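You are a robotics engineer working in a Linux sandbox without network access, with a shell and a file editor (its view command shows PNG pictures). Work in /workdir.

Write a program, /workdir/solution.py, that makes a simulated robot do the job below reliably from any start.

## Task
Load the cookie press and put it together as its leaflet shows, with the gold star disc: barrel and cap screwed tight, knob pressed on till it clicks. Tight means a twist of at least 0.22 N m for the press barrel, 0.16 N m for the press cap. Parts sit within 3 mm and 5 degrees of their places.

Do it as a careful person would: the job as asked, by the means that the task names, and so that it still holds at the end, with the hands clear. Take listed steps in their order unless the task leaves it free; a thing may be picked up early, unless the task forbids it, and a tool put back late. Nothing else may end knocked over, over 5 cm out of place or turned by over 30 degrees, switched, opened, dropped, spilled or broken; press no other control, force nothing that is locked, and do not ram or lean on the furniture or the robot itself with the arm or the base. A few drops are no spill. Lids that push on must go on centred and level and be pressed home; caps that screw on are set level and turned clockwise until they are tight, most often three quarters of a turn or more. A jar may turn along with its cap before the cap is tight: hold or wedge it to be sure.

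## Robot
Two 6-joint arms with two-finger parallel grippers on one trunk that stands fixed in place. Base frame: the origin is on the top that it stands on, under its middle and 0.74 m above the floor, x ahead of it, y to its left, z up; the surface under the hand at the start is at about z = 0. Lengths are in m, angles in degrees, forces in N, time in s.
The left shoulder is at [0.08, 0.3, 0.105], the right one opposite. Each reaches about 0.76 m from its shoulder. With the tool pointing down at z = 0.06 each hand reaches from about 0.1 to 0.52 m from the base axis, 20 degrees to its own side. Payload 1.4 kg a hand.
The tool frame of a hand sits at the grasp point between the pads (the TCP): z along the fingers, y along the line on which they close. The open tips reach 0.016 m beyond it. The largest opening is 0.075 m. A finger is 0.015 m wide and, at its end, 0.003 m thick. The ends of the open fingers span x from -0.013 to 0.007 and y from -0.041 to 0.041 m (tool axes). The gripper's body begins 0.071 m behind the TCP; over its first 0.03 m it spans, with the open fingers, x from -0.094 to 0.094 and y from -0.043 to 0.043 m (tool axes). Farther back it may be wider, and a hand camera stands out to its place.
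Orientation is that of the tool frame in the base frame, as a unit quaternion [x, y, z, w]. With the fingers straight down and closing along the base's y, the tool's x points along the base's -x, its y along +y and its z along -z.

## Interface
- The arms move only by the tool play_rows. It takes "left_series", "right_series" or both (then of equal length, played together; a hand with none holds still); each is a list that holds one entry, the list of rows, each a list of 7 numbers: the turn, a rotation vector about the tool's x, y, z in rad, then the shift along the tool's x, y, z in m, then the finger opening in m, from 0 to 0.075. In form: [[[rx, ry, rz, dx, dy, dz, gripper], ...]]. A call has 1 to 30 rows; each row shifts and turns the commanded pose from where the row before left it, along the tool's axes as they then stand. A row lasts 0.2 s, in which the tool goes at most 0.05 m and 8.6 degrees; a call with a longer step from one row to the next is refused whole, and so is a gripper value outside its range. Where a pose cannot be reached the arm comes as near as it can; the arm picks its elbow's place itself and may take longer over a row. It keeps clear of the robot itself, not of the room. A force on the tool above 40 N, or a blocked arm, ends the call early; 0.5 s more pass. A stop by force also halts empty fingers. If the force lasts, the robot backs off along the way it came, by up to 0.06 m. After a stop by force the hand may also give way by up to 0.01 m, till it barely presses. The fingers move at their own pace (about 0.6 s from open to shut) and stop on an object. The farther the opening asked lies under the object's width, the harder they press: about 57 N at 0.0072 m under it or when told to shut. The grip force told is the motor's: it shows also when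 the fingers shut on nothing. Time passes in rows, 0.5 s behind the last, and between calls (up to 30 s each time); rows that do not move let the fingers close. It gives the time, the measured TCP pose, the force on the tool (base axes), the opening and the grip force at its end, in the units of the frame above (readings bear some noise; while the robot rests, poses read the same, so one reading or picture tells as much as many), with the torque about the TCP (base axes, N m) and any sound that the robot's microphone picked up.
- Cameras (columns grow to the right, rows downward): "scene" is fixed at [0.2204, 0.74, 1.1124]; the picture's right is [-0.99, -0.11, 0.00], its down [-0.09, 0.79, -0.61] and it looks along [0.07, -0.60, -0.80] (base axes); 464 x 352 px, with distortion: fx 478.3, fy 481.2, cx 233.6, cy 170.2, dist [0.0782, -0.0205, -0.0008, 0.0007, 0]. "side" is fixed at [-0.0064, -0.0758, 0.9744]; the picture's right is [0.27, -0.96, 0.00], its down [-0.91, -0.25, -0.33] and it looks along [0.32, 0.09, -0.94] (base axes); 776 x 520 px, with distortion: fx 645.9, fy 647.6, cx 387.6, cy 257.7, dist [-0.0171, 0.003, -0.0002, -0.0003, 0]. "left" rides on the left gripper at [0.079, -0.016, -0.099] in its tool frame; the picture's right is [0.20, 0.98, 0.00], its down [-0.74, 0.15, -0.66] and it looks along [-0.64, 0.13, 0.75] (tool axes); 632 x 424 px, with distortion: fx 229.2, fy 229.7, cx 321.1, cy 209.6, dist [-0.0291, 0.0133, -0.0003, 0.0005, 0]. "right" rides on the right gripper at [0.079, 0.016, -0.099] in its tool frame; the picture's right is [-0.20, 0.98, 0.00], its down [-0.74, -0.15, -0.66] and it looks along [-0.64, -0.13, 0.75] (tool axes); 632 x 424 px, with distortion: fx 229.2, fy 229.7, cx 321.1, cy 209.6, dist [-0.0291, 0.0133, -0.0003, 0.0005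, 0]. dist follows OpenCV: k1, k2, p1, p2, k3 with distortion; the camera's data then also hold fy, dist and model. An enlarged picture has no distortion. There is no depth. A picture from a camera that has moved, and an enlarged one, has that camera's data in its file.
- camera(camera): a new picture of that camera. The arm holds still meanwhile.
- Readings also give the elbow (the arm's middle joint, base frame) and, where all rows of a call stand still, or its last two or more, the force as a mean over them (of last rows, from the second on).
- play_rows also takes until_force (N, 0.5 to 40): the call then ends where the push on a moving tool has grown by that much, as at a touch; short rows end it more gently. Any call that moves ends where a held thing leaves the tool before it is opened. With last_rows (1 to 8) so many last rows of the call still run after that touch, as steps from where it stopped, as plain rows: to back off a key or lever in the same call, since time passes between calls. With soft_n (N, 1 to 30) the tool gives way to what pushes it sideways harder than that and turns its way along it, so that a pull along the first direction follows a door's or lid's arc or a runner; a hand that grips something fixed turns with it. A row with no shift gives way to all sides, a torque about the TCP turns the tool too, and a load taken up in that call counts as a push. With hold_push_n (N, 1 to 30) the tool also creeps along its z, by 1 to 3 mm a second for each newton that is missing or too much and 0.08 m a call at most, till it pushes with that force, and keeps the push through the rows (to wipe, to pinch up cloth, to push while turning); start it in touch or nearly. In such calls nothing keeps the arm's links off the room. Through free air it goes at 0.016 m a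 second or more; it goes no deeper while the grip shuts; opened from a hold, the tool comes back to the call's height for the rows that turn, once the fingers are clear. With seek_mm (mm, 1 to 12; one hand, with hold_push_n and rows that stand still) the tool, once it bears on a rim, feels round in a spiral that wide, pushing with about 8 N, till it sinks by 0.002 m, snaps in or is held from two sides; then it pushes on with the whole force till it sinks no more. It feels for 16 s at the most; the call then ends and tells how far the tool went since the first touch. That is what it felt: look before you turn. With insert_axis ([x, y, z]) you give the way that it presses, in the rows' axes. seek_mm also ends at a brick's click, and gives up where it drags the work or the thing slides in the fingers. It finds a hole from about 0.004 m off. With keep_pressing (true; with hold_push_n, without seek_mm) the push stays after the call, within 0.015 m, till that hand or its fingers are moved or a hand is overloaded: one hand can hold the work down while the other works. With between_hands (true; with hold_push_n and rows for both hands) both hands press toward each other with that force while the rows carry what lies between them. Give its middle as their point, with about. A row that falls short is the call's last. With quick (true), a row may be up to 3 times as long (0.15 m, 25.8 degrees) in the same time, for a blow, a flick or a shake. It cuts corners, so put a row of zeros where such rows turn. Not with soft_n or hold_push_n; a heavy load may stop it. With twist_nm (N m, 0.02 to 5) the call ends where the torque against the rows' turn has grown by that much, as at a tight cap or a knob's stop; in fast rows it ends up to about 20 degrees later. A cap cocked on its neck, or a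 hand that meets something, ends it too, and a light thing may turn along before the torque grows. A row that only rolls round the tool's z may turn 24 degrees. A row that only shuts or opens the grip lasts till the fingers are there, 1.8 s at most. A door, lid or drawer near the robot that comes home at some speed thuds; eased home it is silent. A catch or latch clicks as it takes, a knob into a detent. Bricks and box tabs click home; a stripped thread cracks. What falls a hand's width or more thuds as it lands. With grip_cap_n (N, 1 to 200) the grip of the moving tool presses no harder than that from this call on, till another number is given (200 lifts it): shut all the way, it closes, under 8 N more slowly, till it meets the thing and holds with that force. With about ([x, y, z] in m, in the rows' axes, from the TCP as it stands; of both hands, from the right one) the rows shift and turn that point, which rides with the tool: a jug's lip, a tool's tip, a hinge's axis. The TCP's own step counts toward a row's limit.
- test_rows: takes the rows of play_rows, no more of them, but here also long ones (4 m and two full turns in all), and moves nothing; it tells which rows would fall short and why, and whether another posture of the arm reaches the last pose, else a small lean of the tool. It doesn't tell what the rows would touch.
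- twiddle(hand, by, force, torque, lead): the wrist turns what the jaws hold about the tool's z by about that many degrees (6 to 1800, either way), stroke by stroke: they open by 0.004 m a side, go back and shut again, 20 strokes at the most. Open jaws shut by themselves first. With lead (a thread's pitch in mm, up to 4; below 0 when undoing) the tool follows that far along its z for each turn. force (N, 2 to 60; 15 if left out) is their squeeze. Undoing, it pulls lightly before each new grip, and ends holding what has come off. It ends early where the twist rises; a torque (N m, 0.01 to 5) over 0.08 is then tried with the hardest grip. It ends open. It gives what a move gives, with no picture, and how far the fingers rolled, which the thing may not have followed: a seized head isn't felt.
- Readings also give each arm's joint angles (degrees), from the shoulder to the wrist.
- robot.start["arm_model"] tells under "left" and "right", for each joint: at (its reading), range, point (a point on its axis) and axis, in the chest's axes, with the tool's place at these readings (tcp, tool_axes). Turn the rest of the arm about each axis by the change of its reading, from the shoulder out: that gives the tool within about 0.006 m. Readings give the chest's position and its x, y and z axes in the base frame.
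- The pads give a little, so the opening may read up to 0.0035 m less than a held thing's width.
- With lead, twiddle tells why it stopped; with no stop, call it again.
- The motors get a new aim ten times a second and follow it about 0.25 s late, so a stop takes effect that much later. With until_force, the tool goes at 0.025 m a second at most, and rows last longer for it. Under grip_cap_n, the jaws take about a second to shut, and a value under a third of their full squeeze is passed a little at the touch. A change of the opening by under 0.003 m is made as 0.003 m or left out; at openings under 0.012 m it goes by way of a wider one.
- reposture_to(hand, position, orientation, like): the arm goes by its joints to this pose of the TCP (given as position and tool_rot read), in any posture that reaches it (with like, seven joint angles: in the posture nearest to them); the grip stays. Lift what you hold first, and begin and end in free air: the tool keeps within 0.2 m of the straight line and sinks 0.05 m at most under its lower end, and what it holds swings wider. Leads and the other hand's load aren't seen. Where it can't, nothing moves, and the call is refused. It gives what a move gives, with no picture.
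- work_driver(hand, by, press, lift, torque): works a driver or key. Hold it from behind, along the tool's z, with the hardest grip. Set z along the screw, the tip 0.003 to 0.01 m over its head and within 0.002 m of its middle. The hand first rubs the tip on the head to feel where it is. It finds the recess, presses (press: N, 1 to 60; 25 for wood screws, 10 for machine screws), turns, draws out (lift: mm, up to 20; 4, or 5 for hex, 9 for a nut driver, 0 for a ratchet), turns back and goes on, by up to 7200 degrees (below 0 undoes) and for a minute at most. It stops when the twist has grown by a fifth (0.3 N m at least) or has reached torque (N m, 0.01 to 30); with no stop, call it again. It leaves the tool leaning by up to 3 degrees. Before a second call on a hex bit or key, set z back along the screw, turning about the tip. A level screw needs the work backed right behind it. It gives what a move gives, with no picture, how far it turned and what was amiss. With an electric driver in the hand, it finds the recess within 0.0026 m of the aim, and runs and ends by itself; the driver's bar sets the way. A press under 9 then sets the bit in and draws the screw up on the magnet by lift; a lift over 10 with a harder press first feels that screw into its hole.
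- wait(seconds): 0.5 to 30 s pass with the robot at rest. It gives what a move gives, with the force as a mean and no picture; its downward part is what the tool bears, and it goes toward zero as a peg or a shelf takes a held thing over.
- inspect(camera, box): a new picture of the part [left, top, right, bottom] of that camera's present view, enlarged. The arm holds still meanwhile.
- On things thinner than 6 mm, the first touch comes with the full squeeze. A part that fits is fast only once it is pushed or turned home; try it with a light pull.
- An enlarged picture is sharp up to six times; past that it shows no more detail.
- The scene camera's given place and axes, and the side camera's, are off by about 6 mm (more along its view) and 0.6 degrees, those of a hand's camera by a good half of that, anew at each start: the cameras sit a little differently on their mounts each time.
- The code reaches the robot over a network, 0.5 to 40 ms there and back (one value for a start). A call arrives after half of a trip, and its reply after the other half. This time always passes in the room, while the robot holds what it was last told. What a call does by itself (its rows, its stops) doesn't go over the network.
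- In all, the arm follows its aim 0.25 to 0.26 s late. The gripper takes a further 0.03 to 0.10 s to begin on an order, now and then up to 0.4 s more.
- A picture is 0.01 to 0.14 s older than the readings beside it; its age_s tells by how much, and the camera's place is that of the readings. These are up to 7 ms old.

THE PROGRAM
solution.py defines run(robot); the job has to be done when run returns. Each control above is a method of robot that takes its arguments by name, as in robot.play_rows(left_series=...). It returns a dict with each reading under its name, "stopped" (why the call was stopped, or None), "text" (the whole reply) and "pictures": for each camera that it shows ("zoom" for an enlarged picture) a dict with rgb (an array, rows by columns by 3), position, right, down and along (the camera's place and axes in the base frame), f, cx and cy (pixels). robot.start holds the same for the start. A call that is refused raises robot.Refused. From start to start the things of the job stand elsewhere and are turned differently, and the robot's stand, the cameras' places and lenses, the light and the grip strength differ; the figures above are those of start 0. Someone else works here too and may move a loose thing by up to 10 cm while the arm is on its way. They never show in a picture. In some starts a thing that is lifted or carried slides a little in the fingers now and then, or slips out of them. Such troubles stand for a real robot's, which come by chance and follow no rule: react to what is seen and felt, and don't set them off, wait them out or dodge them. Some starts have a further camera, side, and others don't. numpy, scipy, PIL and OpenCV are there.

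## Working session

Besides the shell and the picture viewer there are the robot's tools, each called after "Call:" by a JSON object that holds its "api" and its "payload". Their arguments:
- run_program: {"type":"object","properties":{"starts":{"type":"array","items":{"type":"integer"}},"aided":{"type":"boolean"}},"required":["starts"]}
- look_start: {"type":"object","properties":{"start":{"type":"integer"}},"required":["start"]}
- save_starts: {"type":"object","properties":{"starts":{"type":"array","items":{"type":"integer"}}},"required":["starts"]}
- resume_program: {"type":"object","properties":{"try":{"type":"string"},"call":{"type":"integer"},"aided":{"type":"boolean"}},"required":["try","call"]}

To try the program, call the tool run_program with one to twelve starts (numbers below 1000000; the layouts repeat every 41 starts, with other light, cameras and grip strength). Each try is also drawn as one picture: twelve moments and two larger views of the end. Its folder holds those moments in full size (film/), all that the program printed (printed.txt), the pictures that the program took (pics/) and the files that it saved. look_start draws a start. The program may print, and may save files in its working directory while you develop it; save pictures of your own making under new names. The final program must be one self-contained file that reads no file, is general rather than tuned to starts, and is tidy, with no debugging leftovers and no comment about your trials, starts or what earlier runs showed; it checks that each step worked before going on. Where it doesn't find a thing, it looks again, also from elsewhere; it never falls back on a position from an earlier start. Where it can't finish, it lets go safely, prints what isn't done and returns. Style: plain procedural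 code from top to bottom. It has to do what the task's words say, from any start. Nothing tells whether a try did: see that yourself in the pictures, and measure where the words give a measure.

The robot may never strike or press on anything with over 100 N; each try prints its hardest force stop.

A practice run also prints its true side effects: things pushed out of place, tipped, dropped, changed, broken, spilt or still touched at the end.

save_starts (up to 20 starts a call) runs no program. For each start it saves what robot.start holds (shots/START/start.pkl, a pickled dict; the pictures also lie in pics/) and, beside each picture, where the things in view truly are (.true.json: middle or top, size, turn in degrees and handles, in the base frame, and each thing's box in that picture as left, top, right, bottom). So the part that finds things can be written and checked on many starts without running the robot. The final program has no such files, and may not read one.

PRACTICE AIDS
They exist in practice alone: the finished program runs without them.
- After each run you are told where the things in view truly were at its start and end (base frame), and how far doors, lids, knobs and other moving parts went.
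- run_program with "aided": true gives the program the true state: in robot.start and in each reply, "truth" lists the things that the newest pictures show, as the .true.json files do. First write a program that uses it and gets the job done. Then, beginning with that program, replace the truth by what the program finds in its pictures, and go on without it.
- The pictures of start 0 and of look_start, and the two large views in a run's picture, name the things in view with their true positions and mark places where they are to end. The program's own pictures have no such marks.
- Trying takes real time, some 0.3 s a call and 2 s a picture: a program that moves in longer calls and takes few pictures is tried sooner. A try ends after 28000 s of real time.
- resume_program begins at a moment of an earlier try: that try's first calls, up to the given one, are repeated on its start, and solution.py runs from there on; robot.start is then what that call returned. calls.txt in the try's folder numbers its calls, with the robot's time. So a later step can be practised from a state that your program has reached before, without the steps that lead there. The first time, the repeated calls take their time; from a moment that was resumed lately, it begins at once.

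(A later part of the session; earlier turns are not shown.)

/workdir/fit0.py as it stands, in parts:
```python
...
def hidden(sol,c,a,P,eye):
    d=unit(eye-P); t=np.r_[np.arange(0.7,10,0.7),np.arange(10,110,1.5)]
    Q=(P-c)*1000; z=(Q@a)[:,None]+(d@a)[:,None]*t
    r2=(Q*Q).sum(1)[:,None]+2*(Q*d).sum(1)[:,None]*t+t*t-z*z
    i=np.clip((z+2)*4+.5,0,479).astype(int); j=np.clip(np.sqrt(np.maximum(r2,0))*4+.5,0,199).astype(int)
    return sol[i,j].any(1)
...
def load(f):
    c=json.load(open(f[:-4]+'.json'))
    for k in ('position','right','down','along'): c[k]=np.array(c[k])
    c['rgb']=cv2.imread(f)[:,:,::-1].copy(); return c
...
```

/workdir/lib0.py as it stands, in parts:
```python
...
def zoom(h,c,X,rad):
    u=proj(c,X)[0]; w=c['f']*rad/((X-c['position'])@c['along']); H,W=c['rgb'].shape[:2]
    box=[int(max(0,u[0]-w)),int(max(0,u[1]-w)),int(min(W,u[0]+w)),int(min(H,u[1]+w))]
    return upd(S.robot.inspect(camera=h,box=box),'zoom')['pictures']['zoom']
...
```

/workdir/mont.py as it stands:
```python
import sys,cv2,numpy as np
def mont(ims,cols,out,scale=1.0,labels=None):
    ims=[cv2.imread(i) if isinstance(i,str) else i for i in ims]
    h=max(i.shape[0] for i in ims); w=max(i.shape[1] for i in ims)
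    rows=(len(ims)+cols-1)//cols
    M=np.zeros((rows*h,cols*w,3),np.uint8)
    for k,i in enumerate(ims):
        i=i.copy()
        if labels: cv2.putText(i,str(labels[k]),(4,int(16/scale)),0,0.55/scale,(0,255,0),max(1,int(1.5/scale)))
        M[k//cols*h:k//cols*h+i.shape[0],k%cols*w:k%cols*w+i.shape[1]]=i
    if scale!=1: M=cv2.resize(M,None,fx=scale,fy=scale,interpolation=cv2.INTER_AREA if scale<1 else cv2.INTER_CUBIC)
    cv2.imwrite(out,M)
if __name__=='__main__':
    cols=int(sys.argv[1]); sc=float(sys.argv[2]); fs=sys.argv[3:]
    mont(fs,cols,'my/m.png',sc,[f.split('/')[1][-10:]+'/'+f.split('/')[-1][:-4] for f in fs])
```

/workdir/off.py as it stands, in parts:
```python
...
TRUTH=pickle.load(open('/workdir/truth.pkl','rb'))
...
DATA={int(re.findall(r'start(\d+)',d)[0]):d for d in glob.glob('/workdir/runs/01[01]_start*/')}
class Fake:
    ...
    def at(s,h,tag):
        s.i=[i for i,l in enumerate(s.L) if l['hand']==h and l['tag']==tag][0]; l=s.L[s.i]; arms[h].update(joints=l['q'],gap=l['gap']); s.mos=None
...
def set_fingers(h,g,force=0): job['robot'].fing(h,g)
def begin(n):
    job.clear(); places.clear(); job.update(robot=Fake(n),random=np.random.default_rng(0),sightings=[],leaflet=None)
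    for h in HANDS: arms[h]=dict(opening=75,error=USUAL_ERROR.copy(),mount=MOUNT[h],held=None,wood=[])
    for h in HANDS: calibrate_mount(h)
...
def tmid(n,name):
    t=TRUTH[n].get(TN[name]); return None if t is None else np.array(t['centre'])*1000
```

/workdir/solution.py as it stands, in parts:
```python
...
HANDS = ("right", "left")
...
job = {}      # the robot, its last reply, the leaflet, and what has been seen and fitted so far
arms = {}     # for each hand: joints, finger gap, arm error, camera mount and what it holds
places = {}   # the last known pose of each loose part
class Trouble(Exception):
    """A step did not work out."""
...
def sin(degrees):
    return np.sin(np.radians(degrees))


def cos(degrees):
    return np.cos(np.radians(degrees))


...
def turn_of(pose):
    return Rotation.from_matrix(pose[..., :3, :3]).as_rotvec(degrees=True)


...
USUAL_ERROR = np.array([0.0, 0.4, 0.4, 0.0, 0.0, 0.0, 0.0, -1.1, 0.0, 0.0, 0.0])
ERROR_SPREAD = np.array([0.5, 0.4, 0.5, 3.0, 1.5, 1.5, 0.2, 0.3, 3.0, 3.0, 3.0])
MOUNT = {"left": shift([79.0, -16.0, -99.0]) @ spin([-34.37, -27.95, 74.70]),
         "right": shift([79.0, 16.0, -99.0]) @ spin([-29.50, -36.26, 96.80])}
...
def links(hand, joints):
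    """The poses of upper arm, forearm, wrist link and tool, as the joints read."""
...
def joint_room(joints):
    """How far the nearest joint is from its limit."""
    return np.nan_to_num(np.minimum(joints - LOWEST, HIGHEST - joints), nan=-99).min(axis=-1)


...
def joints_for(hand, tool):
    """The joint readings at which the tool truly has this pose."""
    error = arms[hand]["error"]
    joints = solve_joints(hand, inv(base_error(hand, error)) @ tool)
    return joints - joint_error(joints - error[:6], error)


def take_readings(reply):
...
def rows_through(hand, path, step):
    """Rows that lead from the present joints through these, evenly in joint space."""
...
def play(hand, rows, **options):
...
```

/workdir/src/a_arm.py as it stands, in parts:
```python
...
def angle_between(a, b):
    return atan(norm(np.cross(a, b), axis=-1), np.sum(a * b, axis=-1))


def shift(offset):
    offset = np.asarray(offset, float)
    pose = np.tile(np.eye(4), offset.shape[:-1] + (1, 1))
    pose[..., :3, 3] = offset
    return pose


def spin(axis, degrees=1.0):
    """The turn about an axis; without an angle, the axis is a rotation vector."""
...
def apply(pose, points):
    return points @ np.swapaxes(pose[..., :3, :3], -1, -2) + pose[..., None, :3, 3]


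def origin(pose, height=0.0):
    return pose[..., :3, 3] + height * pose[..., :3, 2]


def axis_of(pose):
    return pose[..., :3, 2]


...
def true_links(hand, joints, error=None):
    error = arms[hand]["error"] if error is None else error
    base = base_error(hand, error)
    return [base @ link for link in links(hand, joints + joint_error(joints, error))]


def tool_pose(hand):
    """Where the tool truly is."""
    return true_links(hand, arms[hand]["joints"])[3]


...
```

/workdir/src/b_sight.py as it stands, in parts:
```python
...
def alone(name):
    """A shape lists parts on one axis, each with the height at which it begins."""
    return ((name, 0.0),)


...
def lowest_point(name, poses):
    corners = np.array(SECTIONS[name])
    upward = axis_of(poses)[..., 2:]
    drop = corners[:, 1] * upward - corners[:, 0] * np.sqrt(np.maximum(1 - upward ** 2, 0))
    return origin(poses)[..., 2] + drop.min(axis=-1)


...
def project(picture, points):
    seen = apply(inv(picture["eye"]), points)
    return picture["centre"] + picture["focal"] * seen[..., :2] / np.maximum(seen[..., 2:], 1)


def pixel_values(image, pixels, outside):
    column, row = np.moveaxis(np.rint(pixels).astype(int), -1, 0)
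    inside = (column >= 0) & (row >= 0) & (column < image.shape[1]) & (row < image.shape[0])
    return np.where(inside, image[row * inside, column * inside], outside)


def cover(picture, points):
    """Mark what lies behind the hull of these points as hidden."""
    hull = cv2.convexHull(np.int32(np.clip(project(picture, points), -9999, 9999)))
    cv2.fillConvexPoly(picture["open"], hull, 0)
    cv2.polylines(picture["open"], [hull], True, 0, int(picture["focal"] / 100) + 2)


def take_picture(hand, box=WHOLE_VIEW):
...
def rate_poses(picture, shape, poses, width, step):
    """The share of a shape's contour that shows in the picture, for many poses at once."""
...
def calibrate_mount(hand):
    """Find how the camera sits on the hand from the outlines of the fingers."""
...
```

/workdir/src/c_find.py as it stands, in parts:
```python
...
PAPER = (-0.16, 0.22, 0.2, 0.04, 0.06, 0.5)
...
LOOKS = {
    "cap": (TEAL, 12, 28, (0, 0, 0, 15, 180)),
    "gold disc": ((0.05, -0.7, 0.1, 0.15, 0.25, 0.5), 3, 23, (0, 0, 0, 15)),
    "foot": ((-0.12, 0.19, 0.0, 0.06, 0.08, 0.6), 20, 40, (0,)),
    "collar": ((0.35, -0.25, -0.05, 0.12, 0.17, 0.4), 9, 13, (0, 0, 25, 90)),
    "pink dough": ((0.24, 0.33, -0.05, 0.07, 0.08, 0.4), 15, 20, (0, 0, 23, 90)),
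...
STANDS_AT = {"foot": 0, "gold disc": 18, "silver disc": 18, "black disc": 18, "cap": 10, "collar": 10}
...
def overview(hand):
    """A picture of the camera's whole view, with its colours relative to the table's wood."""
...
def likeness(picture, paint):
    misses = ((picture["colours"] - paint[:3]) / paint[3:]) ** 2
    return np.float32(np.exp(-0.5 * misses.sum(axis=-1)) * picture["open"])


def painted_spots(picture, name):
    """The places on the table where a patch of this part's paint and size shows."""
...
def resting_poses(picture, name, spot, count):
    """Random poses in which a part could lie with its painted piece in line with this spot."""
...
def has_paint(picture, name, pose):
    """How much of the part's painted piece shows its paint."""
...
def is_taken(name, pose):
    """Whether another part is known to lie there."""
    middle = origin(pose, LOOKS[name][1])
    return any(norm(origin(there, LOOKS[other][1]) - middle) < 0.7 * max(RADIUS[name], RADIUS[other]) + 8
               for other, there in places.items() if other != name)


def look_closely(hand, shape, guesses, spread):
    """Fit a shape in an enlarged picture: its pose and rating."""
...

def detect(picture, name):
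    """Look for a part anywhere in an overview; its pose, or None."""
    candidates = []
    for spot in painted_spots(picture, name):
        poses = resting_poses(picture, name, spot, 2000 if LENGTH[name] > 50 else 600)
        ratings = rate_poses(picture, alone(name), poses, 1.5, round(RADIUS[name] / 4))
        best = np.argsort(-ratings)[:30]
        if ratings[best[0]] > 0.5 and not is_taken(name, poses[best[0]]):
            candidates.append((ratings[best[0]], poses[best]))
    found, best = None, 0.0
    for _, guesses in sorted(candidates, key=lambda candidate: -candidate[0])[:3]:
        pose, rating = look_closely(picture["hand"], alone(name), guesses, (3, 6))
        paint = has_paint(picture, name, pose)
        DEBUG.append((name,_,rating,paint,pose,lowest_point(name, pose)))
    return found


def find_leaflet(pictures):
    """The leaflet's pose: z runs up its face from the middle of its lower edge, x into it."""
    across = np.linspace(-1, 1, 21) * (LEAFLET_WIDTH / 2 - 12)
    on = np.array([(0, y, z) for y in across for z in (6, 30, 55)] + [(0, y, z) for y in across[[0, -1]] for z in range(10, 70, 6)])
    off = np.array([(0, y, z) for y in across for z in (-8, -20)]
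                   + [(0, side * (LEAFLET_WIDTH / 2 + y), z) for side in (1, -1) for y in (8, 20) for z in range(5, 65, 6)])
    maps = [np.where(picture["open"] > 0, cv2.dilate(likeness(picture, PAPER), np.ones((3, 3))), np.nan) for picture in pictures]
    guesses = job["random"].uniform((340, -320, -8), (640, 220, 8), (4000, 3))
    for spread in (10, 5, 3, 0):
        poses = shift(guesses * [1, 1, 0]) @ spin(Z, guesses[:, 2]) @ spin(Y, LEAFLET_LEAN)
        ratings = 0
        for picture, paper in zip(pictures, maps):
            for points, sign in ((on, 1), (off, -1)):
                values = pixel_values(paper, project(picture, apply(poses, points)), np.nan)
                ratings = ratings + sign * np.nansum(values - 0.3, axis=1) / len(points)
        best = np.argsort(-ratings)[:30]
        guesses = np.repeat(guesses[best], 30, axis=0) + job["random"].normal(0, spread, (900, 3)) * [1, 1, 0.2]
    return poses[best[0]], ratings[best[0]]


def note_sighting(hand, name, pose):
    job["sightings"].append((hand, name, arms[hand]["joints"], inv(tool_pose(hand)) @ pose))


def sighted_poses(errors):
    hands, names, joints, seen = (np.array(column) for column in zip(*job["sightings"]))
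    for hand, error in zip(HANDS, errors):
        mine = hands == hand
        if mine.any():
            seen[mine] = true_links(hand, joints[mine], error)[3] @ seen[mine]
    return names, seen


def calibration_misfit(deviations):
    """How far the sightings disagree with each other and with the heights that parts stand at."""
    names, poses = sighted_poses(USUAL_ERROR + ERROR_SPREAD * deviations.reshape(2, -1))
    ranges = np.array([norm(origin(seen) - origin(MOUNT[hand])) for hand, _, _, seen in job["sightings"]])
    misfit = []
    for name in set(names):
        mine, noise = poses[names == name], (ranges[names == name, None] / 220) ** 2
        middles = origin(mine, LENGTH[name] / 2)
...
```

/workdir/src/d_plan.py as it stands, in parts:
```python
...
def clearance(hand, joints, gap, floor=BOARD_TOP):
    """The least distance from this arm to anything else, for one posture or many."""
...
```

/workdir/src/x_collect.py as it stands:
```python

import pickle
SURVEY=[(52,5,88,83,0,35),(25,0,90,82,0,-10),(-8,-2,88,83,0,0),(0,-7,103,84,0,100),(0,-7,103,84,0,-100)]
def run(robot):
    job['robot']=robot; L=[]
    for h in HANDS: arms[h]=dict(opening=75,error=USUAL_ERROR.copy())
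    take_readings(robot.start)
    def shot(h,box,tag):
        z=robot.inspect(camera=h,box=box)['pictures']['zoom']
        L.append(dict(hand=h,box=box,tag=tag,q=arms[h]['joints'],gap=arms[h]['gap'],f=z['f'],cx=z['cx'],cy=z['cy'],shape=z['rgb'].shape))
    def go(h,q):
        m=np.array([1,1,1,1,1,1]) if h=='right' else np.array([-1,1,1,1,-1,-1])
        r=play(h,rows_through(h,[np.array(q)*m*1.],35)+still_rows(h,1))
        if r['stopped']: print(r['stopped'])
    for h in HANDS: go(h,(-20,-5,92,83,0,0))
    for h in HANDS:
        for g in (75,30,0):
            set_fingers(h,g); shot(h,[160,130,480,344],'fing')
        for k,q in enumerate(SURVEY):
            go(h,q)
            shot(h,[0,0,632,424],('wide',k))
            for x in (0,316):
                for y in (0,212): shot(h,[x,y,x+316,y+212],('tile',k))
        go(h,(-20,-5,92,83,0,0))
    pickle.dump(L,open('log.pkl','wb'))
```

```bash
cd /workdir && python3 - <<'E'
s=open('src/c_find.py').read()
a=s.index('def detect(picture, name):'); b=s.index('def find_leaflet(')
s=s[:a]+'''def detect(picture, name):
    """Look for a part anywhere in an overview: the poses that bear a close look, with ratings."""
    candidates = []
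    for spot in painted_spots(picture, name):
        poses = resting_poses(picture, name, spot, 2000 if LENGTH[name] > 50 else 600)
        ratings = rate_poses(picture, alone(name), poses, 1.5, round(RADIUS[name] / 4))
        best = np.argsort(-ratings)[:30]
        shiny = name in ("foot", "barrel")
        if ratings[best[0]] > (0.36 if shiny else 0.5) and has_paint(picture, name, poses[best[0]]) > 0.2:
            candidates.append((ratings[best[0]], poses[best]))
    found = []
    for _, guesses in sorted(candidates, key=lambda candidate: -candidate[0])[:3]:
        pose, rating = look_closely(picture["hand"], alone(name), guesses, (3, 6))
        odd_tilt = min(abs(angle_between(axis_of(pose), Z) - tilt) for tilt in LOOKS[name][3])
        rating -= 0.004 * odd_tilt
        if rating > 0.5 and has_paint(picture, name, pose) > 0.3:
            found.append((pose, rating))
    return found


def is_resting(name, pose):
    """Whether a part with this pose would lie on the table, a board or a peg."""
    return -7 < lowest_point(name, pose) < (25 if "disc" in name else 17)


'''+s[b:]
a=s.index('def find_leaflet('); 
s=s[:a]+'''def find_leaflet(pictures):
    """Place the leaflet: its z runs up the face from the middle of the lower edge, x into it."""
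    half = LEAFLET_WIDTH / 2
    across = np.linspace(12 - half, half - 12, 21)
    on = np.array([(0, y, z) for y in across for z in (6, 30, 55)]
                  + [(0, y, z) for y in across[[0, -1]] for z in range(10, 70, 6)])
    off = np.array([(0, y, z) for y in across for z in (-8, -20)]
                   + [(0, y, z) for y in (-half - 20, -half - 8, half + 8, half + 20) for z in range(5, 65, 6)])
    maps = [np.where(picture["open"] > 0, cv2.dilate(likeness(picture, PAPER), np.ones((3, 3))), np.nan)
            for picture in pictures]
    guesses = job["random"].uniform((340, -320, -8), (640, 220, 8), (2500, 3))
    for spread in (10, 5, 3, 0):
        poses = shift(guesses * [1, 1, 0]) @ spin(Z, guesses[:, 2]) @ spin(Y, LEAFLET_LEAN)
        ratings = 0
        for picture, paper in zip(pictures, maps):
            for points, sign in ((on, 1), (off, -1)):
                values = pixel_values(paper, project(picture, apply(poses, points)), np.nan)
                ratings = ratings + sign * np.nansum(values - 0.3, axis=1) / len(points)
        best = np.argsort(-ratings)[:20]
        guesses = np.repeat(guesses[best], 25, axis=0)
        guesses += job["random"].normal(0, spread, guesses.shape) * [1, 1, 0.2]
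    if ratings[best[0]] > 0.25:
        job["leaflet"] = poses[best[0]]


def without_leaflet(picture):
    """A copy of an overview in which the leaflet, with its drawings of the parts, is hidden."""
    picture = dict(picture, open=picture["open"].copy())
    if job["leaflet"] is not None:
        face = apply(job["leaflet"], np.array([(0, y, z) for y in np.linspace(-0.5, 0.5, 15) * LEAFLET_WIDTH
                                               for z in np.linspace(15, LEAFLET_LENGTH, 8)]))
        face = face[apply(inv(picture["eye"]), face)[:, 2] > 30]
        if len(face):
            cover(picture, face)
    return picture


def sighted_poses(errors):
    """All sightings in the base frame, if the arms have these errors."""
    hands, names, joints, poses, ratings = (np.array(column) for column in zip(*job["sightings"]))
    ranges = norm(origin(poses) - origin(MOUNT["left"]) * [1, 0, 1], axis=1)
    for hand, error in zip(HANDS, errors):
        mine = hands == hand
        if mine.any():
            poses[mine] = true_links(hand, joints[mine], error)[3] @ poses[mine]
    return names, poses, ratings, (ranges / 220) ** 2


def calibration_misfit(deviations):
    """How far the sightings disagree with each other and with the heights that parts stand at."""
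    names, poses, ratings, noise = sighted_poses(USUAL_ERROR + ERROR_SPREAD * deviations.reshape(2, -1))
    misfit, shares = [], []
    for name in set(names) & set(STANDS_AT):
        mine, blur = poses[names == name], noise[names == name, None]
        one, other = np.triu_indices(len(mine), 1)
        alone_misfit = np.c_[origin(mine)[:, 2] - STANDS_AT[name], 100 * axis_of(mine)[:, :2]] / blur
        misfit += [alone_misfit, origin(mine[one] - mine[other], LENGTH[name]) / np.hypot(blur[one], blur[other])]
        shares += [1] * len(mine) + [2 / len(mine)] * len(one)
    misfit = np.vstack(misfit)
    size = (misfit ** 2).sum(axis=1) + 1e-9
    softened = misfit * np.sqrt(np.array(shares) * 9 * np.log1p(size / 9) / size)[:, None]
    return np.r_[softened.ravel(), deviations]


def calibrate_arms():
    """Fit both arms' errors to all sightings so far."""
    if any(sighting[1] in STANDS_AT for sighting in job["sightings"]):
        deviations = np.ravel([(arms[hand]["error"] - USUAL_ERROR) / ERROR_SPREAD for hand in HANDS])
        deviations = least_squares(calibration_misfit, deviations, max_nfev=25, ftol=1e-4).x
        for hand, row in zip(HANDS, deviations.reshape(2, -1)):
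            arms[hand]["error"] = USUAL_ERROR + ERROR_SPREAD * row


def place_sighted_parts():
    """Give each part the pose that most of its sightings agree on; how many do, for each part."""
    places.clear()
    counts = dict.fromkeys(LOOKS, 0)
    if job["sightings"]:
        names, poses, ratings, noise = sighted_poses([arms[hand]["error"] for hand in HANDS])
        for name in LOOKS:
            mine = [k for k in np.flatnonzero(names == name)
                    if is_resting(name, poses[k]) and not is_taken(name, poses[k])]
            if mine:
                ends = origin(poses[mine], LENGTH[name] / 2 if "dough" in name else LENGTH[name])
                agree = norm(ends[:, None] - ends, axis=2) < 12
                votes = agree @ (ratings[mine] - 0.45) + 0.1 * (ratings[mine] - 0.1 * noise[mine])
                places[name], counts[name] = poses[mine][votes.argmax()], agree[votes.argmax()].sum()
    return counts


def note_sightings(picture, names):
    hand = picture["hand"]
    for name in names:
        for pose, rating in detect(picture, name):
            job["sightings"].append((hand, name, arms[hand]["joints"], inv(tool_pose(hand)) @ pose, rating))


def survey_view(hand, overviews):
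    """Take in one view: refine the arms' errors, the leaflet's place and those of the parts."""
    overviews.append(dict(overview(hand), joints=arms[hand]["joints"]))
    find_leaflet(overviews[-1:]) if job["leaflet"] is None else None
    note_sightings(without_leaflet(overviews[-1]), STANDS_AT)
    calibrate_arms()
    for picture in overviews:
        picture["eye"] = true_links(picture["hand"], picture["joints"])[3] @ arms[picture["hand"]]["mount"]
    find_leaflet(overviews)
    counts = place_sighted_parts()
    note_sightings(without_leaflet(overviews[-1]), [name for name in LOOKS if name not in STANDS_AT and counts[name] < 3])
    place_sighted_parts()
'''
s=s.replace('''    find_leaflet(overviews[-1:]) if job["leaflet"] is None else None
''','''    if job["leaflet"] is None:
        find_leaflet(overviews[-1:])
''')
open('src/c_find.py','w').write(s)
E
cat > t6.py <<'E'
exec(open('/workdir/off.py').read())
POSE={**pickle.load(open('my/pose_a.pk','rb')),**pickle.load(open('my/pose_b.pk','rb'))}
for n in [int(a) for a in sys.argv[2:]]:
    begin(n); R=job['robot']; W=[]; t=time.time()
    for h in HANDS:
        for k in range(5):
            R.at(h,('wide',k)); survey_view(h,W)
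    L=job['leaflet']; T=TRUTH[n]['cookie press leaflet']; c=place_sighted_parts(); o=[]
    for name in LOOKS:
        if name not in places: o.append(name+' MISSING'); continue
        if tmid(n,name) is None: continue
        e=norm(origin(places[name],LENGTH[name]/2)-tmid(n,name)); a=angle_between(axis_of(places[name]),axis_of(POSE[n,name][0])) if (n,name) in POSE else 0
        if 'dough' in name or 'disc' in name or name=='collar': a=min(a,180-a)
        if e>8 or a>6: o.append(f'{name} {e:.0f}mm {a:.0f}deg')
    print(n,(origin(L)-np.array(T['centre'])*[1000,1000,0]+[96.5,0,0])[:2].round(),round(time.time()-t),R.n,[int(v) for v in c.values()],len(job['sightings']),o,flush=True)
E
(python3 t6.py a 0 1 3 5 7 9 > my/o1 2>&1 & python3 t6.py b 13 16 19 23 25 30 > my/o2 2>&1; wait); cat my/o1 my/o2
```

```text
0 [6. 4.] 28 89 [5, 3, 3, 4, 3, 3, 3, 3, 3, 3, 4, 4] 49 ['plunger 9mm 0deg', 'silver disc 3mm 15deg']
1 [ 1. -5.] 24 72 [6, 3, 2, 5, 3, 3, 3, 1, 3, 3, 4, 3] 45 []
3 [ 4. -3.] 28 95 [5, 3, 2, 4, 3, 3, 3, 0, 3, 3, 5, 5] 51 ['gold disc 9mm 2deg', 'barrel MISSING']
5 [ 2. -3.] 24 79 [6, 3, 3, 7, 3, 3, 3, 3, 1, 3, 3, 3] 50 []
7 [ 2. -2.] 22 70 [4, 3, 2, 4, 3, 3, 3, 3, 2, 3, 3, 4] 41 []
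9 [ 0. -4.] 24 84 [5, 5, 4, 6, 3, 3, 3, 3, 3, 3, 6, 4] 52 ['knob 4mm 6deg']
13 [ 3. -3.] 27 82 [5, 1, 3, 2, 3, 3, 1, 3, 3, 3, 4, 5] 47 []
16 [3. 2.] 23 65 [5, 3, 3, 3, 3, 3, 3, 1, 2, 3, 3, 5] 40 ['silver disc 2mm 12deg']
19 [-0. -2.] 24 74 [6, 2, 2, 5, 3, 3, 3, 1, 3, 3, 3, 4] 42 []
23 [-1.  1.] 25 70 [5, 3, 5, 0, 3, 1, 2, 0, 2, 2, 4, 4] 40 ['collar MISSING', 'barrel MISSING']
25 [5. 6.] 25 88 [1, 4, 3, 4, 3, 3, 1, 4, 3, 3, 4, 4] 43 []
30 [ 2. -4.] 23 77 [6, 5, 5, 5, 3, 3, 3, 0, 3, 3, 4, 6] 53 ['barrel MISSING']
```

```bash
cd /workdir && cat >> src/d_plan.py <<'E'


# ---------------------------------------------------------------- moving

# Postures of the right arm; the left arm's are their mirror images.
PARKED = (-30, -5, 92, 83, 0, 0)
VIEWS = [(41, -17, 106, 79, 11, 42), (52, 11, 69, 81, 10, 69), (45, 6, 92, 56, 35, 100),
         (61, -9, 112, 83, -44, -79), (35, -20, 116, 79, -45, -96), (7, -7, 110, 83, -40, -99)]
JOINT_WEIGHTS = np.array([1.0, 1.0, 0.8, 0.5, 0.5, 0.3])


def posture(hand, joints):
    return np.array(joints, float) * (1 if hand == "right" else np.array([-1, 1, 1, 1, -1, -1]))


def joint_distance(one, other):
    return norm((one - other) * JOINT_WEIGHTS, axis=-1)


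def find_path(hand, goal):
    """Postures that lead to the goal clear of everything, or None."""
    start, gap = arms[hand]["joints"], arms[hand]["gap"]
    start_room, goal_room = clearance(hand, np.array([start, goal]), gap) - 1.5
    random = job["random"]
    nodes = start + random.uniform(-0.1, 1.1, (400, 1)).clip(0, 1) * (goal - start)
    nodes += random.normal(size=(400, 6)) * random.uniform(0.2, 1.5, (400, 1)) * [15, 15, 18, 22, 22, 25]
    nodes = nodes[joint_room(nodes) > 3]
    nodes = np.vstack([start, goal, nodes[clearance(hand, nodes, gap) > 18][:90]])
    lengths = joint_distance(nodes[:, None], nodes) + 5
    checked = set()
    for _ in range(300):
        before = dijkstra(lengths, indices=1, return_predecessors=True)[1]
        if before[0] < 0:
            break
        route = [0]
        while route[-1] != 1:
            route.append(before[route[-1]])
        for one, other in set(zip(route, route[1:])) - checked:
            line = np.linspace(nodes[one], nodes[other], int(lengths[one, other] / 1.2))
            needed = np.minimum(start_room + joint_distance(line, start), goal_room + joint_distance(line, goal))
            if np.any(clearance(hand, line, gap) < np.minimum(needed, 14)):
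                lengths[one, other] = lengths[other, one] = 0
                break
            checked.add((one, other))
        else:
            return list(nodes[route[1:]])
    return None


def miss(hand, goal):
    """By how many mm and degrees the tool reads off this posture."""
    move = inv(links(hand, arms[hand]["joints"])[3]) @ links(hand, goal)[3]
    return norm(origin(move)), norm(turn_of(move))


def settle(hand, goal, tolerance):
    """The joints are soft and stick, so ask again for what is missing."""
    for _ in range(8):
        distance, angle = miss(hand, goal)
        if distance < tolerance and angle < tolerance or play(hand, rows_through(hand, [goal], 10))["stopped"]:
            break


def travel(hand, goal):
    """Go to a posture by a free way, with the other arm parked."""
    other = HANDS[1 - HANDS.index(hand)]
    if job["busy"] == other:
        travel(other, posture(other, PARKED))
    job["busy"] = hand
    for _ in range(4):
        path = find_path(hand, goal)
        for waypoint in path or []:
            start = arms[hand]["joints"]
            for leg in np.linspace(start, waypoint, int(joint_distance(start, waypoint) / 35) + 2)[1:]:
                reply = play(hand, rows_through(hand, [leg], 25 if arms[hand]["held"] else 35))
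                if reply["stopped"]:
                    raise Trouble(f"the {hand} arm was stopped on its way: {reply['stopped']}")
        if path:
            settle(hand, goal, 2.5)
            if miss(hand, goal)[0] < 8:
                return
    raise Trouble(f"the {hand} arm finds no way")


def straight_path(hand, goal):
    """Postures that take the tool in a straight line to this true pose."""
    start = tool_pose(hand)
    move = inv(start) @ goal
    shares = np.linspace(0, 1, int(max(norm(origin(move)) / 10, norm(turn_of(move)) / 6)) + 2)[1:]
    path = joints_for(hand, start @ shift(shares[:, None] * origin(move)) @ spin(turn_of(move), shares))
    if joint_room(path).min() < -1:
        raise Trouble(f"the {hand} arm can't reach that far")
    return path


def slide(hand, goal, tolerance=1.5, step=12, **options):
    """Move the tool straight to a true pose; what stopped it, or None."""
    path = straight_path(hand, goal)
    stopped = play(hand, rows_through(hand, path, step), **options)["stopped"]
    if not stopped:
        settle(hand, path[-1], tolerance)
    return stopped


def survey():
    """Look over the table with both hands' cameras."""
    for hand in HANDS:
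        slide(hand, shift([-25, 0, 20]) @ tool_pose(hand) @ spin(Y, -10), 5)
        play(hand, rows_through(hand, [posture(hand, PARKED)], 35))
    overviews = []
    for hand in HANDS:
        calibrate_mount(hand)
        for view in VIEWS:
            travel(hand, posture(hand, view))
            survey_view(hand, overviews)


def begin(robot):
    job.update(robot=robot, random=np.random.default_rng(1), leaflet=None, sightings=[], busy=None)
    places.clear()
    for hand in HANDS:
        arms[hand] = {"error": USUAL_ERROR, "mount": MOUNT[hand], "opening": 75.0, "held": None, "wood": []}
    take_readings(robot.start)
E
cat > src/x_dev.py <<'E'


# ---- development only
import pickle, time, traceback
np.set_printoptions(precision=2, suppress=True, linewidth=200)
LOG = {"pics": [], "plays": [], "marks": []}
CALLS = [0]
class Spy:
    def __init__(s, r): s.r = r; s.start = r.start; s.Refused = r.Refused
    def __getattr__(s, k):
        f = getattr(s.r, k)
        def g(**kw):
            CALLS[0] += 1; r = f(**kw)
            if k == 'inspect':
                z = r['pictures']['zoom']; h = kw['camera']
                LOG['pics'].append(dict(call=CALLS[0], hand=h, box=kw['box'], q=arms[h]['joints'], gap=arms[h]['gap'], f=z['f'], cx=z['cx'], cy=z['cy'], tag=job.get('tag')))
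            else:
                LOG['plays'].append((CALLS[0], k, kw, {a: b for a, b in r.items() if a != 'pictures'}))
                if r.get('stopped') or 'short' in r.get('text', '') and k != 'test_rows': print('  [%d] %s | %s' % (CALLS[0], r.get('stopped'), r['text'].split('time:')[0][:160].replace('\n', ' ')))
            return r
        return g
def mark(tag):
    job['tag'] = tag
    st = pickle.dumps(({k: v for k, v in job.items() if k not in ('robot', 'reply')}, arms, places))
    LOG['marks'].append((CALLS[0], tag, st)); print('== call', CALLS[0], tag, 'cpu %.0f' % time.process_time())
def dump(): pickle.dump(LOG, open('log.pkl', 'wb'))
E
cat > src/y_run.py <<'E'
def run(robot):
    begin(Spy(robot))
    try:
        survey(); mark('surveyed'); print(place_sighted_parts())
    except Exception: print(traceback.format_exc())
    dump()
E
cat > mk.sh <<'E'
cat src/[a-w]_*.py src/x_dev.py ${1:-src/y_run.py} > solution.py; python3 -m py_compile solution.py
E
mv src/x_collect.py my/; sed -i 's/^def begin(n):/def begin(n):\n    pass/' off.py; sh mk.sh
```

```text
(no output)
```

Call:
{"api": "run_program", "payload": {"starts": [3,23,30]}}

```text
start 3: the program ran to its end; ended at 101 s after 155 calls; force stops 0; side effects: none; picture: runs/012_start3/film.png
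truly, at the start (base frame, m): cookie press foot middle [0.387, 0.031, 0.017], turned -38.0 degrees; gold star disc middle [0.367, 0.173, 0.02], turned -86.0 degrees; brown dough round middle [0.459, 0.278, 0.022], turned 124.0 degrees; cream dough round middle [0.361, 0.252, 0.022], turned -86.0 degrees; pink dough round middle [0.196, 0.135, 0.012], turned -58.0 degrees; press plunger middle [0.273, 0.007, 0.042], turned -43.0 degrees; orange stop collar middle [0.316, -0.23, 0.017], turned 116.0 degrees; press barrel middle [0.459, -0.19, 0.034], turned 120.0 degrees; press cap middle [0.35, -0.145, 0.018], turned -90.0 degrees; plunger knob middle [0.169, -0.15, 0.015], turned 79.0 degrees; dough board middle [0.364, 0.212, 0.009], turned -86.0 degrees; black cross disc middle [0.448, 0.179, 0.02], turned -86.0 degrees; press parts board middle [0.355, -0.18, 0.005], turned -90.0 degrees; silver sun disc middle [0.285, 0.167, 0.02], turned -86.0 degrees; cookie press leaflet middle [0.627, 0.02, 0.133], turned -90.0 degrees
truly, at the end (base frame, m): cookie press foot middle [0.387, 0.031, 0.017], turned -38.0 degrees; gold star disc middle [0.367, 0.173, 0.02], turned -86.0 degrees; brown dough round middle [0.459, 0.278, 0.022], turned 124.0 degrees; cream dough round middle [0.361, 0.252, 0.022], turned -86.0 degrees; pink dough round middle [0.196, 0.135, 0.012], turned -58.0 degrees; press plunger middle [0.273, 0.007, 0.042], turned -43.0 degrees; orange stop collar middle [0.316, -0.23, 0.017], turned 116.0 degrees; press barrel middle [0.459, -0.19, 0.034], turned 120.0 degrees; press cap middle [0.35, -0.145, 0.018], turned -90.0 degrees; plunger knob middle [0.169, -0.15, 0.015], turned 79.0 degrees; silver sun disc middle [0.285, 0.167, 0.02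], turned -86.0 degrees; dough board middle [0.364, 0.212, 0.009], turned -86.0 degrees; black cross disc middle [0.448, 0.179, 0.02], turned -86.0 degrees; press parts board middle [0.355, -0.18, 0.005], turned -90.0 degrees; cookie press leaflet middle [0.627, 0.02, 0.133], turned -90.0 degrees; yellow t-shirt middle [0.147, -0.794, 0.026], its own corners (two of the hem, then the upper outer ends) [[0.033, -0.815, 0.002], [0.114, -0.815, 0.001], [0.165, -0.737, 0.004], [0.151, -0.799, 0.027]], the middle of its top edge [0.058, -0.759, 0.004], 23% lying open
== call 155 surveyed cpu 37
{'cap': np.int64(8), 'gold disc': np.int64(5), 'foot': np.int64(6), 'collar': np.int64(3), 'pink dough': np.int64(3), 'brown dough': np.int64(3), 'cream dough': np.int64(3), 'barrel': np.int64(2), 'knob': np.int64(3), 'plunger': np.int64(3), 'black disc': np.int64(5), 'silver disc': np.int64(5)}

start 23: the program ran to its end; ended at 92 s after 133 calls; force stops 0; side effects: none; picture: runs/012_start23/film.png
truly, at the start (base frame, m): cookie press foot middle [0.265, -0.173, 0.017], turned -145.0 degrees; gold star disc middle [0.255, -0.02, 0.02], turned -90.0 degrees; brown dough round middle [0.12, 0.093, 0.019], turned 157.0 degrees; cream dough round middle [0.209, 0.063, 0.022], turned -173.0 degrees; pink dough round middle [0.391, 0.097, 0.018], turned -107.0 degrees; press plunger middle [0.381, -0.502, 0.042], turned -78.0 degrees; orange stop collar middle [0.26, -0.415, 0.017], turned 92.0 degrees; press barrel middle [0.164, -0.453, 0.034], turned 3.0 degrees; press cap middle [0.25, -0.345, 0.018], turned -90.0 degrees; plunger knob middle [0.159, -0.347, 0.025], turned 12.0 degrees; press parts board middle [0.255, -0.38, 0.005], turned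 -90.0 degrees; dough board middle [0.255, 0.02, 0.009], turned -90.0 degrees; black cross disc middle [0.337, -0.02, 0.02], turned -90.0 degrees; silver sun disc middle [0.173, -0.02, 0.02], turned -90.0 degrees; yellow t-shirt middle [0.047, -0.994, 0.026], its own corners (two of the hem, then the upper outer ends) [[-0.067, -1.015, 0.002], [0.014, -1.015, 0.001], [0.065, -0.937, 0.004], [0.051, -0.999, 0.027]], the middle of its top edge [-0.042, -0.959, 0.004], 23% lying open
truly, at the end (base frame, m): cookie press foot middle [0.265, -0.173, 0.017], turned -145.0 degrees; gold star disc middle [0.255, -0.02, 0.02], turned -90.0 degrees; brown dough round middle [0.12, 0.093, 0.019], turned 157.0 degrees; cream dough round middle [0.209, 0.063, 0.022], turned -173.0 degrees; pink dough round middle [0.391, 0.097, 0.018], turned -107.0 degrees; press plunger middle [0.381, -0.502, 0.042], turned -78.0 degrees; orange stop collar middle [0.26, -0.415, 0.017], turned 92.0 degrees; press barrel middle [0.164, -0.453, 0.034], turned 3.0 degrees; press cap middle [0.25, -0.345, 0.018], turned -90.0 degrees; plunger knob middle [0.159, -0.347, 0.025], turned 12.0 degrees; press parts board middle [0.255, -0.38, 0.005], turned -90.0 degrees; dough board middle [0.255, 0.02, 0.009], turned -90.0 degrees; black cross disc middle [0.337, -0.02, 0.02], turned -90.0 degrees; silver sun disc middle [0.173, -0.02, 0.02], turned -90.0 degrees; cookie press leaflet middle [0.502, -0.195, 0.133], turned -91.0 degrees
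== call 133 surveyed cpu 32
{'cap': np.int64(3), 'gold disc': np.int64(7), 'foot': np.int64(6), 'collar': 0, 'pink dough': np.int64(3), 'brown dough': np.int64(1), 'cream dough': np.int64(3), 'barrel': 0, 'knob': np.int64(2), 'plunger': np.int64(1), 'black disc': np.int64(6), 'silver disc': np.int64(6)}

start 30: the program ran to its end; ended at 98 s after 141 calls; force stops 0; side effects: none; picture: runs/012_start30/film.png
truly, at the start (base frame, m): cookie press foot middle [0.283, 0.013, 0.017], turned 152.0 degrees; gold star disc middle [0.305, 0.18, 0.02], turned -90.0 degrees; brown dough round middle [0.463, 0.301, 0.012], turned -65.0 degrees; cream dough round middle [0.305, 0.26, 0.022], turned -90.0 degrees; pink dough round middle [0.222, 0.263, 0.022], turned -173.0 degrees; press plunger middle [0.221, -0.128, 0.052], turned 154.0 degrees; orange stop collar middle [0.3, -0.23, 0.017], turned -90.0 degrees; press barrel middle [0.131, -0.078, 0.026], turned -17.0 degrees; press cap middle [0.311, -0.166, 0.018], turned -171.0 degrees; plunger knob middle [0.334, -0.29, 0.015], turned -180.0 degrees; black cross disc middle [0.387, 0.18, 0.02], turned -90.0 degrees; dough board middle [0.305, 0.22, 0.009], turned -90.0 degrees; press parts board middle [0.305, -0.18, 0.005], turned -90.0 degrees; silver sun disc middle [0.223, 0.18, 0.02], turned -90.0 degrees; cookie press leaflet middle [0.556, 0.0, 0.133], turned -90.0 degrees
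truly, at the end (base frame, m): cookie press foot middle [0.283, 0.013, 0.017], turned 152.0 degrees; gold star disc middle [0.305, 0.18, 0.02], turned -90.0 degrees; brown dough round middle [0.463, 0.301, 0.012], turned -65.0 degrees; cream dough round middle [0.305, 0.26, 0.022], turned -90.0 degrees; pink dough round middle [0.222, 0.263, 0.022], turned -173.0 degrees; press plunger middle [0.221, -0.128, 0.052], turned 154.0 degrees; orange stop collar middle [0.3, -0.23, 0.017], turned -90.0 degrees; press barrel middle [0.131, -0.078, 0.026], turned -17.0 degrees; press cap middle [0.311, -0.166, 0.018], turned -171.0 degrees; plunger knob middle [0.334, -0.29, 0.015], turned -180.0 degrees; silver sun disc middle [0.223, 0.18, 0.02], turned -90.0 degrees; dough board middle [0.305, 0.22, 0.009], turned -90.0 degrees; black cross disc middle [0.387, 0.18, 0.02], turned -90.0 degrees; press parts board middle [0.305, -0.18, 0.005], turned -90.0 degrees; cookie press leaflet middle [0.556, 0.0, 0.133], turned -90.0 degrees
== call 141 surveyed cpu 33
{'cap': np.int64(6), 'gold disc': np.int64(4), 'foot': np.int64(6), 'collar': np.int64(4), 'pink dough': np.int64(3), 'brown dough': np.int64(3), 'cream dough': np.int64(3), 'barrel': np.int64(3), 'knob': np.int64(3), 'plunger': np.int64(3), 'black disc': np.int64(5), 'silver disc': np.int64(3)}
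```

```bash
cd /workdir && cat >> off.py <<'E'
class Run:
    """the log of a real run"""
    def __init__(s,d):
        s.d=glob.glob(f'/workdir/runs/{d}*/')[0]; L=pickle.load(open(s.d+'log.pkl','rb')); s.pics,s.plays,s.marks=L['pics'],L['plays'],L['marks']; s.F=sorted(glob.glob(s.d+'pics/*zoom.png'),key=lambda f:int(os.path.basename(f).split('_')[0])); s.n=int(re.findall(r'start(\d+)',s.d)[0])%41
    def state(s,k):
        j,a,p=pickle.loads(s.marks[k][2]); job.clear(); job.update(j,robot=s); arms.update(a); places.clear(); places.update(p)
    def inspect(s,camera,box):
        l=s.pics[s.i]; return {'pictures':{'zoom':dict(rgb=cv2.imread(s.F[s.i])[:,:,::-1],f=l['f'],cx=l['cx'],cy=l['cy'])}}
    def pic(s,i):
        s.i=i; l=s.pics[i]; arms[l['hand']].update(joints=l['q'],gap=l['gap'])
        return overview(l['hand']) if l['box']==list(WHOLE_VIEW) else take_picture(l['hand'])
    def wides(s): return [i for i,l in enumerate(s.pics) if l['box']==list(WHOLE_VIEW)]
E
cat > t8.py <<'E'
exec(open('/workdir/off.py').read())
R=Run('012_start23'); R.state(0); ims=[]
for i in R.wides()[:6]:
    w=without_leaflet(R.pic(i)); im=np.uint8(w['rgb'][:,:,::-1]*(.6+.4*w['open'][...,None]))
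    for name in ('collar','barrel'):
        m=tmid(23,name); sp=painted_spots(w,name); u=np.rint(project(w,m[None])[0]).astype(int); o=[]
        for spot in sp:
            cv2.circle(im,tuple(project(w,spot[None])[0].astype(int)),3,(0,255,0) if name=='collar' else (255,0,0),-1)
            if norm(spot-m)<55:
                poses=resting_poses(w,name,spot,2000); r=rate_poses(w,alone(name),poses,1.5,round(RADIUS[name]/4)); o.append((round(r.max(),2),round(float(has_paint(w,name,poses[r.argmax()])),2)))
        print(i,name,u,o, w['colours'][u[1]+4,u[0]+4] if 0<u[0]<620 and 0<u[1]<410 else '')
    ims.append(im)
mont(ims,3,'my/m.png',.9)
E
python3 t8.py
```

```text
3 collar [151 147] [(np.float64(0.85), 0.23), (np.float64(0.8), 0.26)] [ 0.87 -1.   -1.26]
3 barrel [25 90] [(np.float64(0.35), 0.09)] [-0.25  0.27  0.36]
17 collar [ 50 211] [(np.float64(0.54), 0.54)] [ 0.66 -0.45 -0.84]
17 barrel [-93 203] [] 
28 collar [131 278] [(np.float64(0.76), 0.25), (np.float64(0.64), 0.44)] [ 0.27 -0.28 -0.02]
28 barrel [ 60 329] [] [-0.17  0.24  0.52]
39 collar [  9192 -51088] [] 
39 barrel [ 30524 -54237] [] 
43 collar [ 18968 -40323] [] 
43 barrel [ 41904 -36731] [] 
51 collar [  3683 -37196] [] 
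51 barrel [ 26278 -37978] [] 
```

View /workdir/my/m.png

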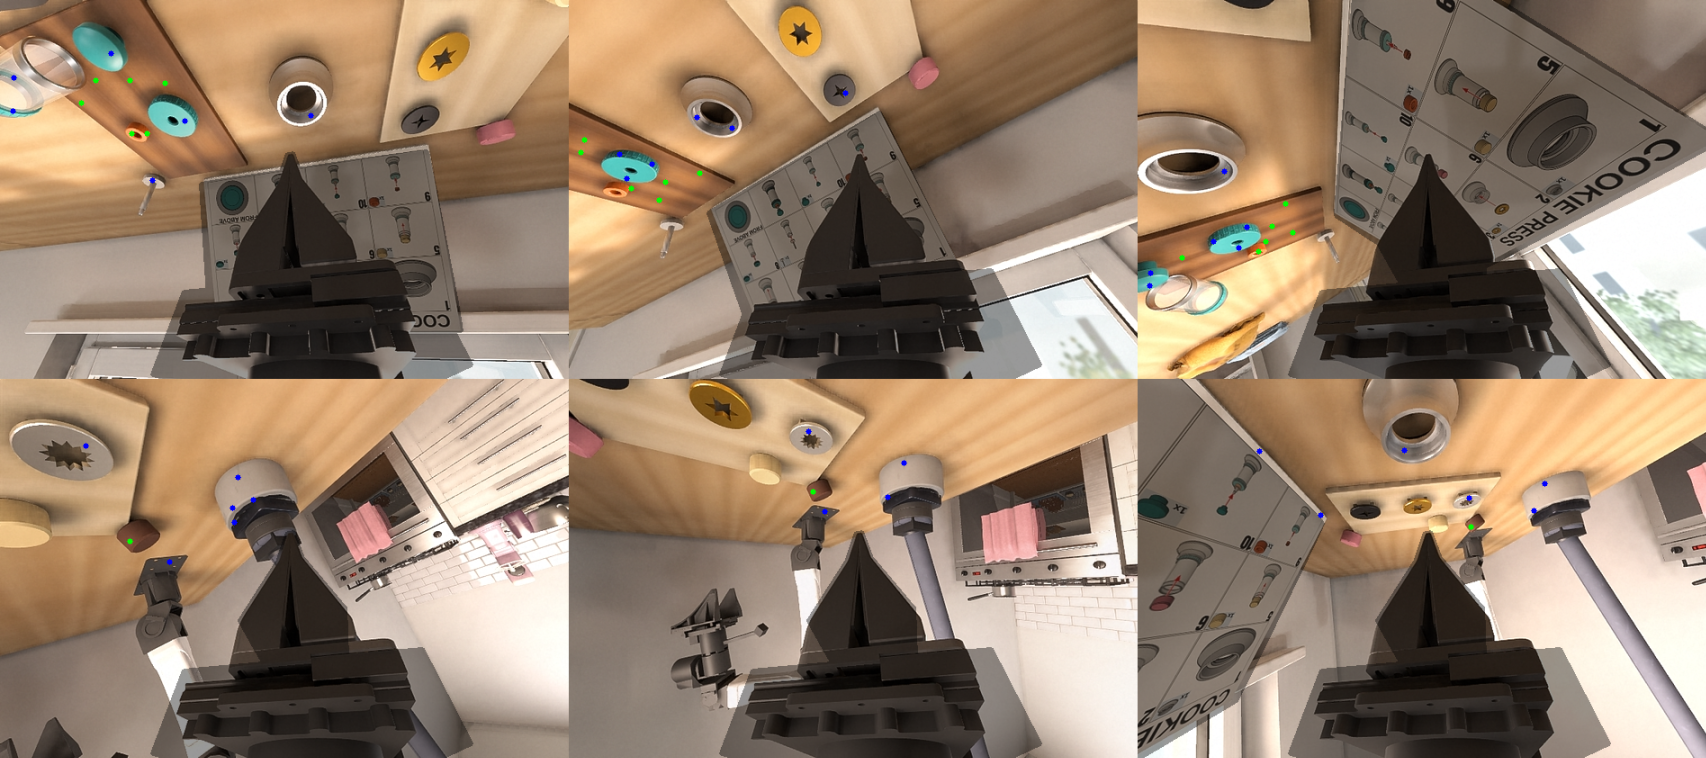

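```bash
cd /workdir && python3 - <<'E'
s=open('src/d_plan.py').read()
a=s.index('VIEWS = '); b=s.index('JOINT_WEIGHTS')
s=s[:a]+'''VIEWS = [(41, -17, 106, 79, -11, 42), (52, 11, 69, 81, -10, 69), (45, 6, 92, 56, -35, 100),
         (61, -9, 112, 83, 44, -79), (35, -20, 116, 79, 45, -96), (7, -7, 110, 83, 40, -99)]
'''+s[b:]
open('src/d_plan.py','w').write(s)
E
cat > t9.py <<'E'
exec(open('/workdir/off.py').read())
CAL={**pickle.load(open('my/cal_a.pk','rb')),**pickle.load(open('my/cal_b.pk','rb'))}
POSE={**pickle.load(open('my/pose_a.pk','rb')),**pickle.load(open('my/pose_b.pk','rb'))}
RING={'gold disc':(18,4),'cream dough':(10,24),'cap':(18,16),'collar':(10,14),'pink dough':(10,24)}
S={}
for n in sorted(DATA):
    begin(n); R=job['robot']
    for h in HANDS:
        arms[h].update(CAL[n][h])
        for k in range(5):
            R.at(h,('wide',k)); w=overview(h)
            for name,(r,z) in RING.items():
                if (n,name) not in POSE: continue
                a=np.arange(9)*40.; P=apply(POSE[n,name][0],np.c_[r*cos(a),r*sin(a),z+0*a]); u=project(w,P)
                if pixel_values(w['open'],u,0).all() and norm(P[0]-origin(w['eye']))<400:
                    u=np.rint(u).astype(int); S.setdefault(name,[]).append(np.r_[np.median(w['rgb'][u[:,1],u[:,0]],0),np.median(w['colours'][u[:,1],u[:,0]],0),n])
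for k,v in S.items():
    v=np.array(v); v=v[np.argsort(v[:,1])]; print(k); print(v[[0,len(v)//4,len(v)//2,-8,-4,-2,-1]])
E
python3 t9.py
```

```text
cap
[[ 34.    84.    77.    -1.04   0.28   0.06  19.  ]
 [ 60.   135.   130.    -1.     0.29  -0.01   9.  ]
 [ 57.   161.   155.    -1.23   0.33   0.39  25.  ]
 [123.   190.   180.    -0.64   0.28   0.14  13.  ]
 [ 85.   206.   196.    -1.12   0.28   0.41  23.  ]
 [172.   216.   206.    -0.46   0.27   0.27  13.  ]
 [155.   217.   215.    -0.5    0.28   0.23   3.  ]]
collar
[[158.    78.    30.     0.46  -0.49  -0.    19.  ]
 [210.   112.    61.     0.37  -0.22  -0.15   9.  ]
 [243.   132.    52.     0.37  -0.48   0.17  25.  ]
 [255.   160.    77.     0.21  -0.34   0.45  25.  ]
 [255.   177.   126.     0.13  -0.03   0.03  13.  ]
 [255.   179.   112.     0.1   -0.14   0.27  23.  ]
 [255.   188.   118.     0.04  -0.12   0.37  23.  ]]
pink dough
[[114.    76.    82.     0.25   0.36  -0.24  19.  ]
 [172.   103.   103.     0.26   0.38  -0.06   5.  ]
 [185.   117.   122.     0.25   0.37  -0.05   9.  ]
 [251.   157.   164.     0.26   0.33  -0.17  13.  ]
 [236.   164.   170.     0.17   0.35   0.27  16.  ]
 [255.   180.   188.     0.16   0.34   0.1    3.  ]
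 [255.   182.   191.     0.15   0.33   0.06   3.  ]]
gold disc
[[110.    77.    19.     0.11  -0.89  -0.37   5.  ]
 [163.   119.    39.     0.05  -0.69   0.05   5.  ]
 [223.   171.    58.     0.05  -0.7    0.32   9.  ]
 [255.   255.   157.    -0.21  -0.15   0.52   7.  ]
 [255.   255.   251.    -0.2    0.29   0.3   13.  ]
 [255.   255.   159.    -0.2   -0.15   0.29  13.  ]
 [255.   255.   251.    -0.2    0.3    0.62  16.  ]]
cream dough
[[174.   149.   104.    -0.08   0.01   0.62  19.  ]
 [215.   184.   127.    -0.07   0.01   0.47  30.  ]
 [224.   204.   151.    -0.09  -0.     0.25   3.  ]
 [255.   249.   189.    -0.17   0.03   0.45   7.  ]
 [255.   255.   209.    -0.2    0.1    0.32  13.  ]
 [255.   255.   218.    -0.2    0.14   0.29  13.  ]
 [254.   255.   213.    -0.2    0.12   0.31  13.  ]]
```

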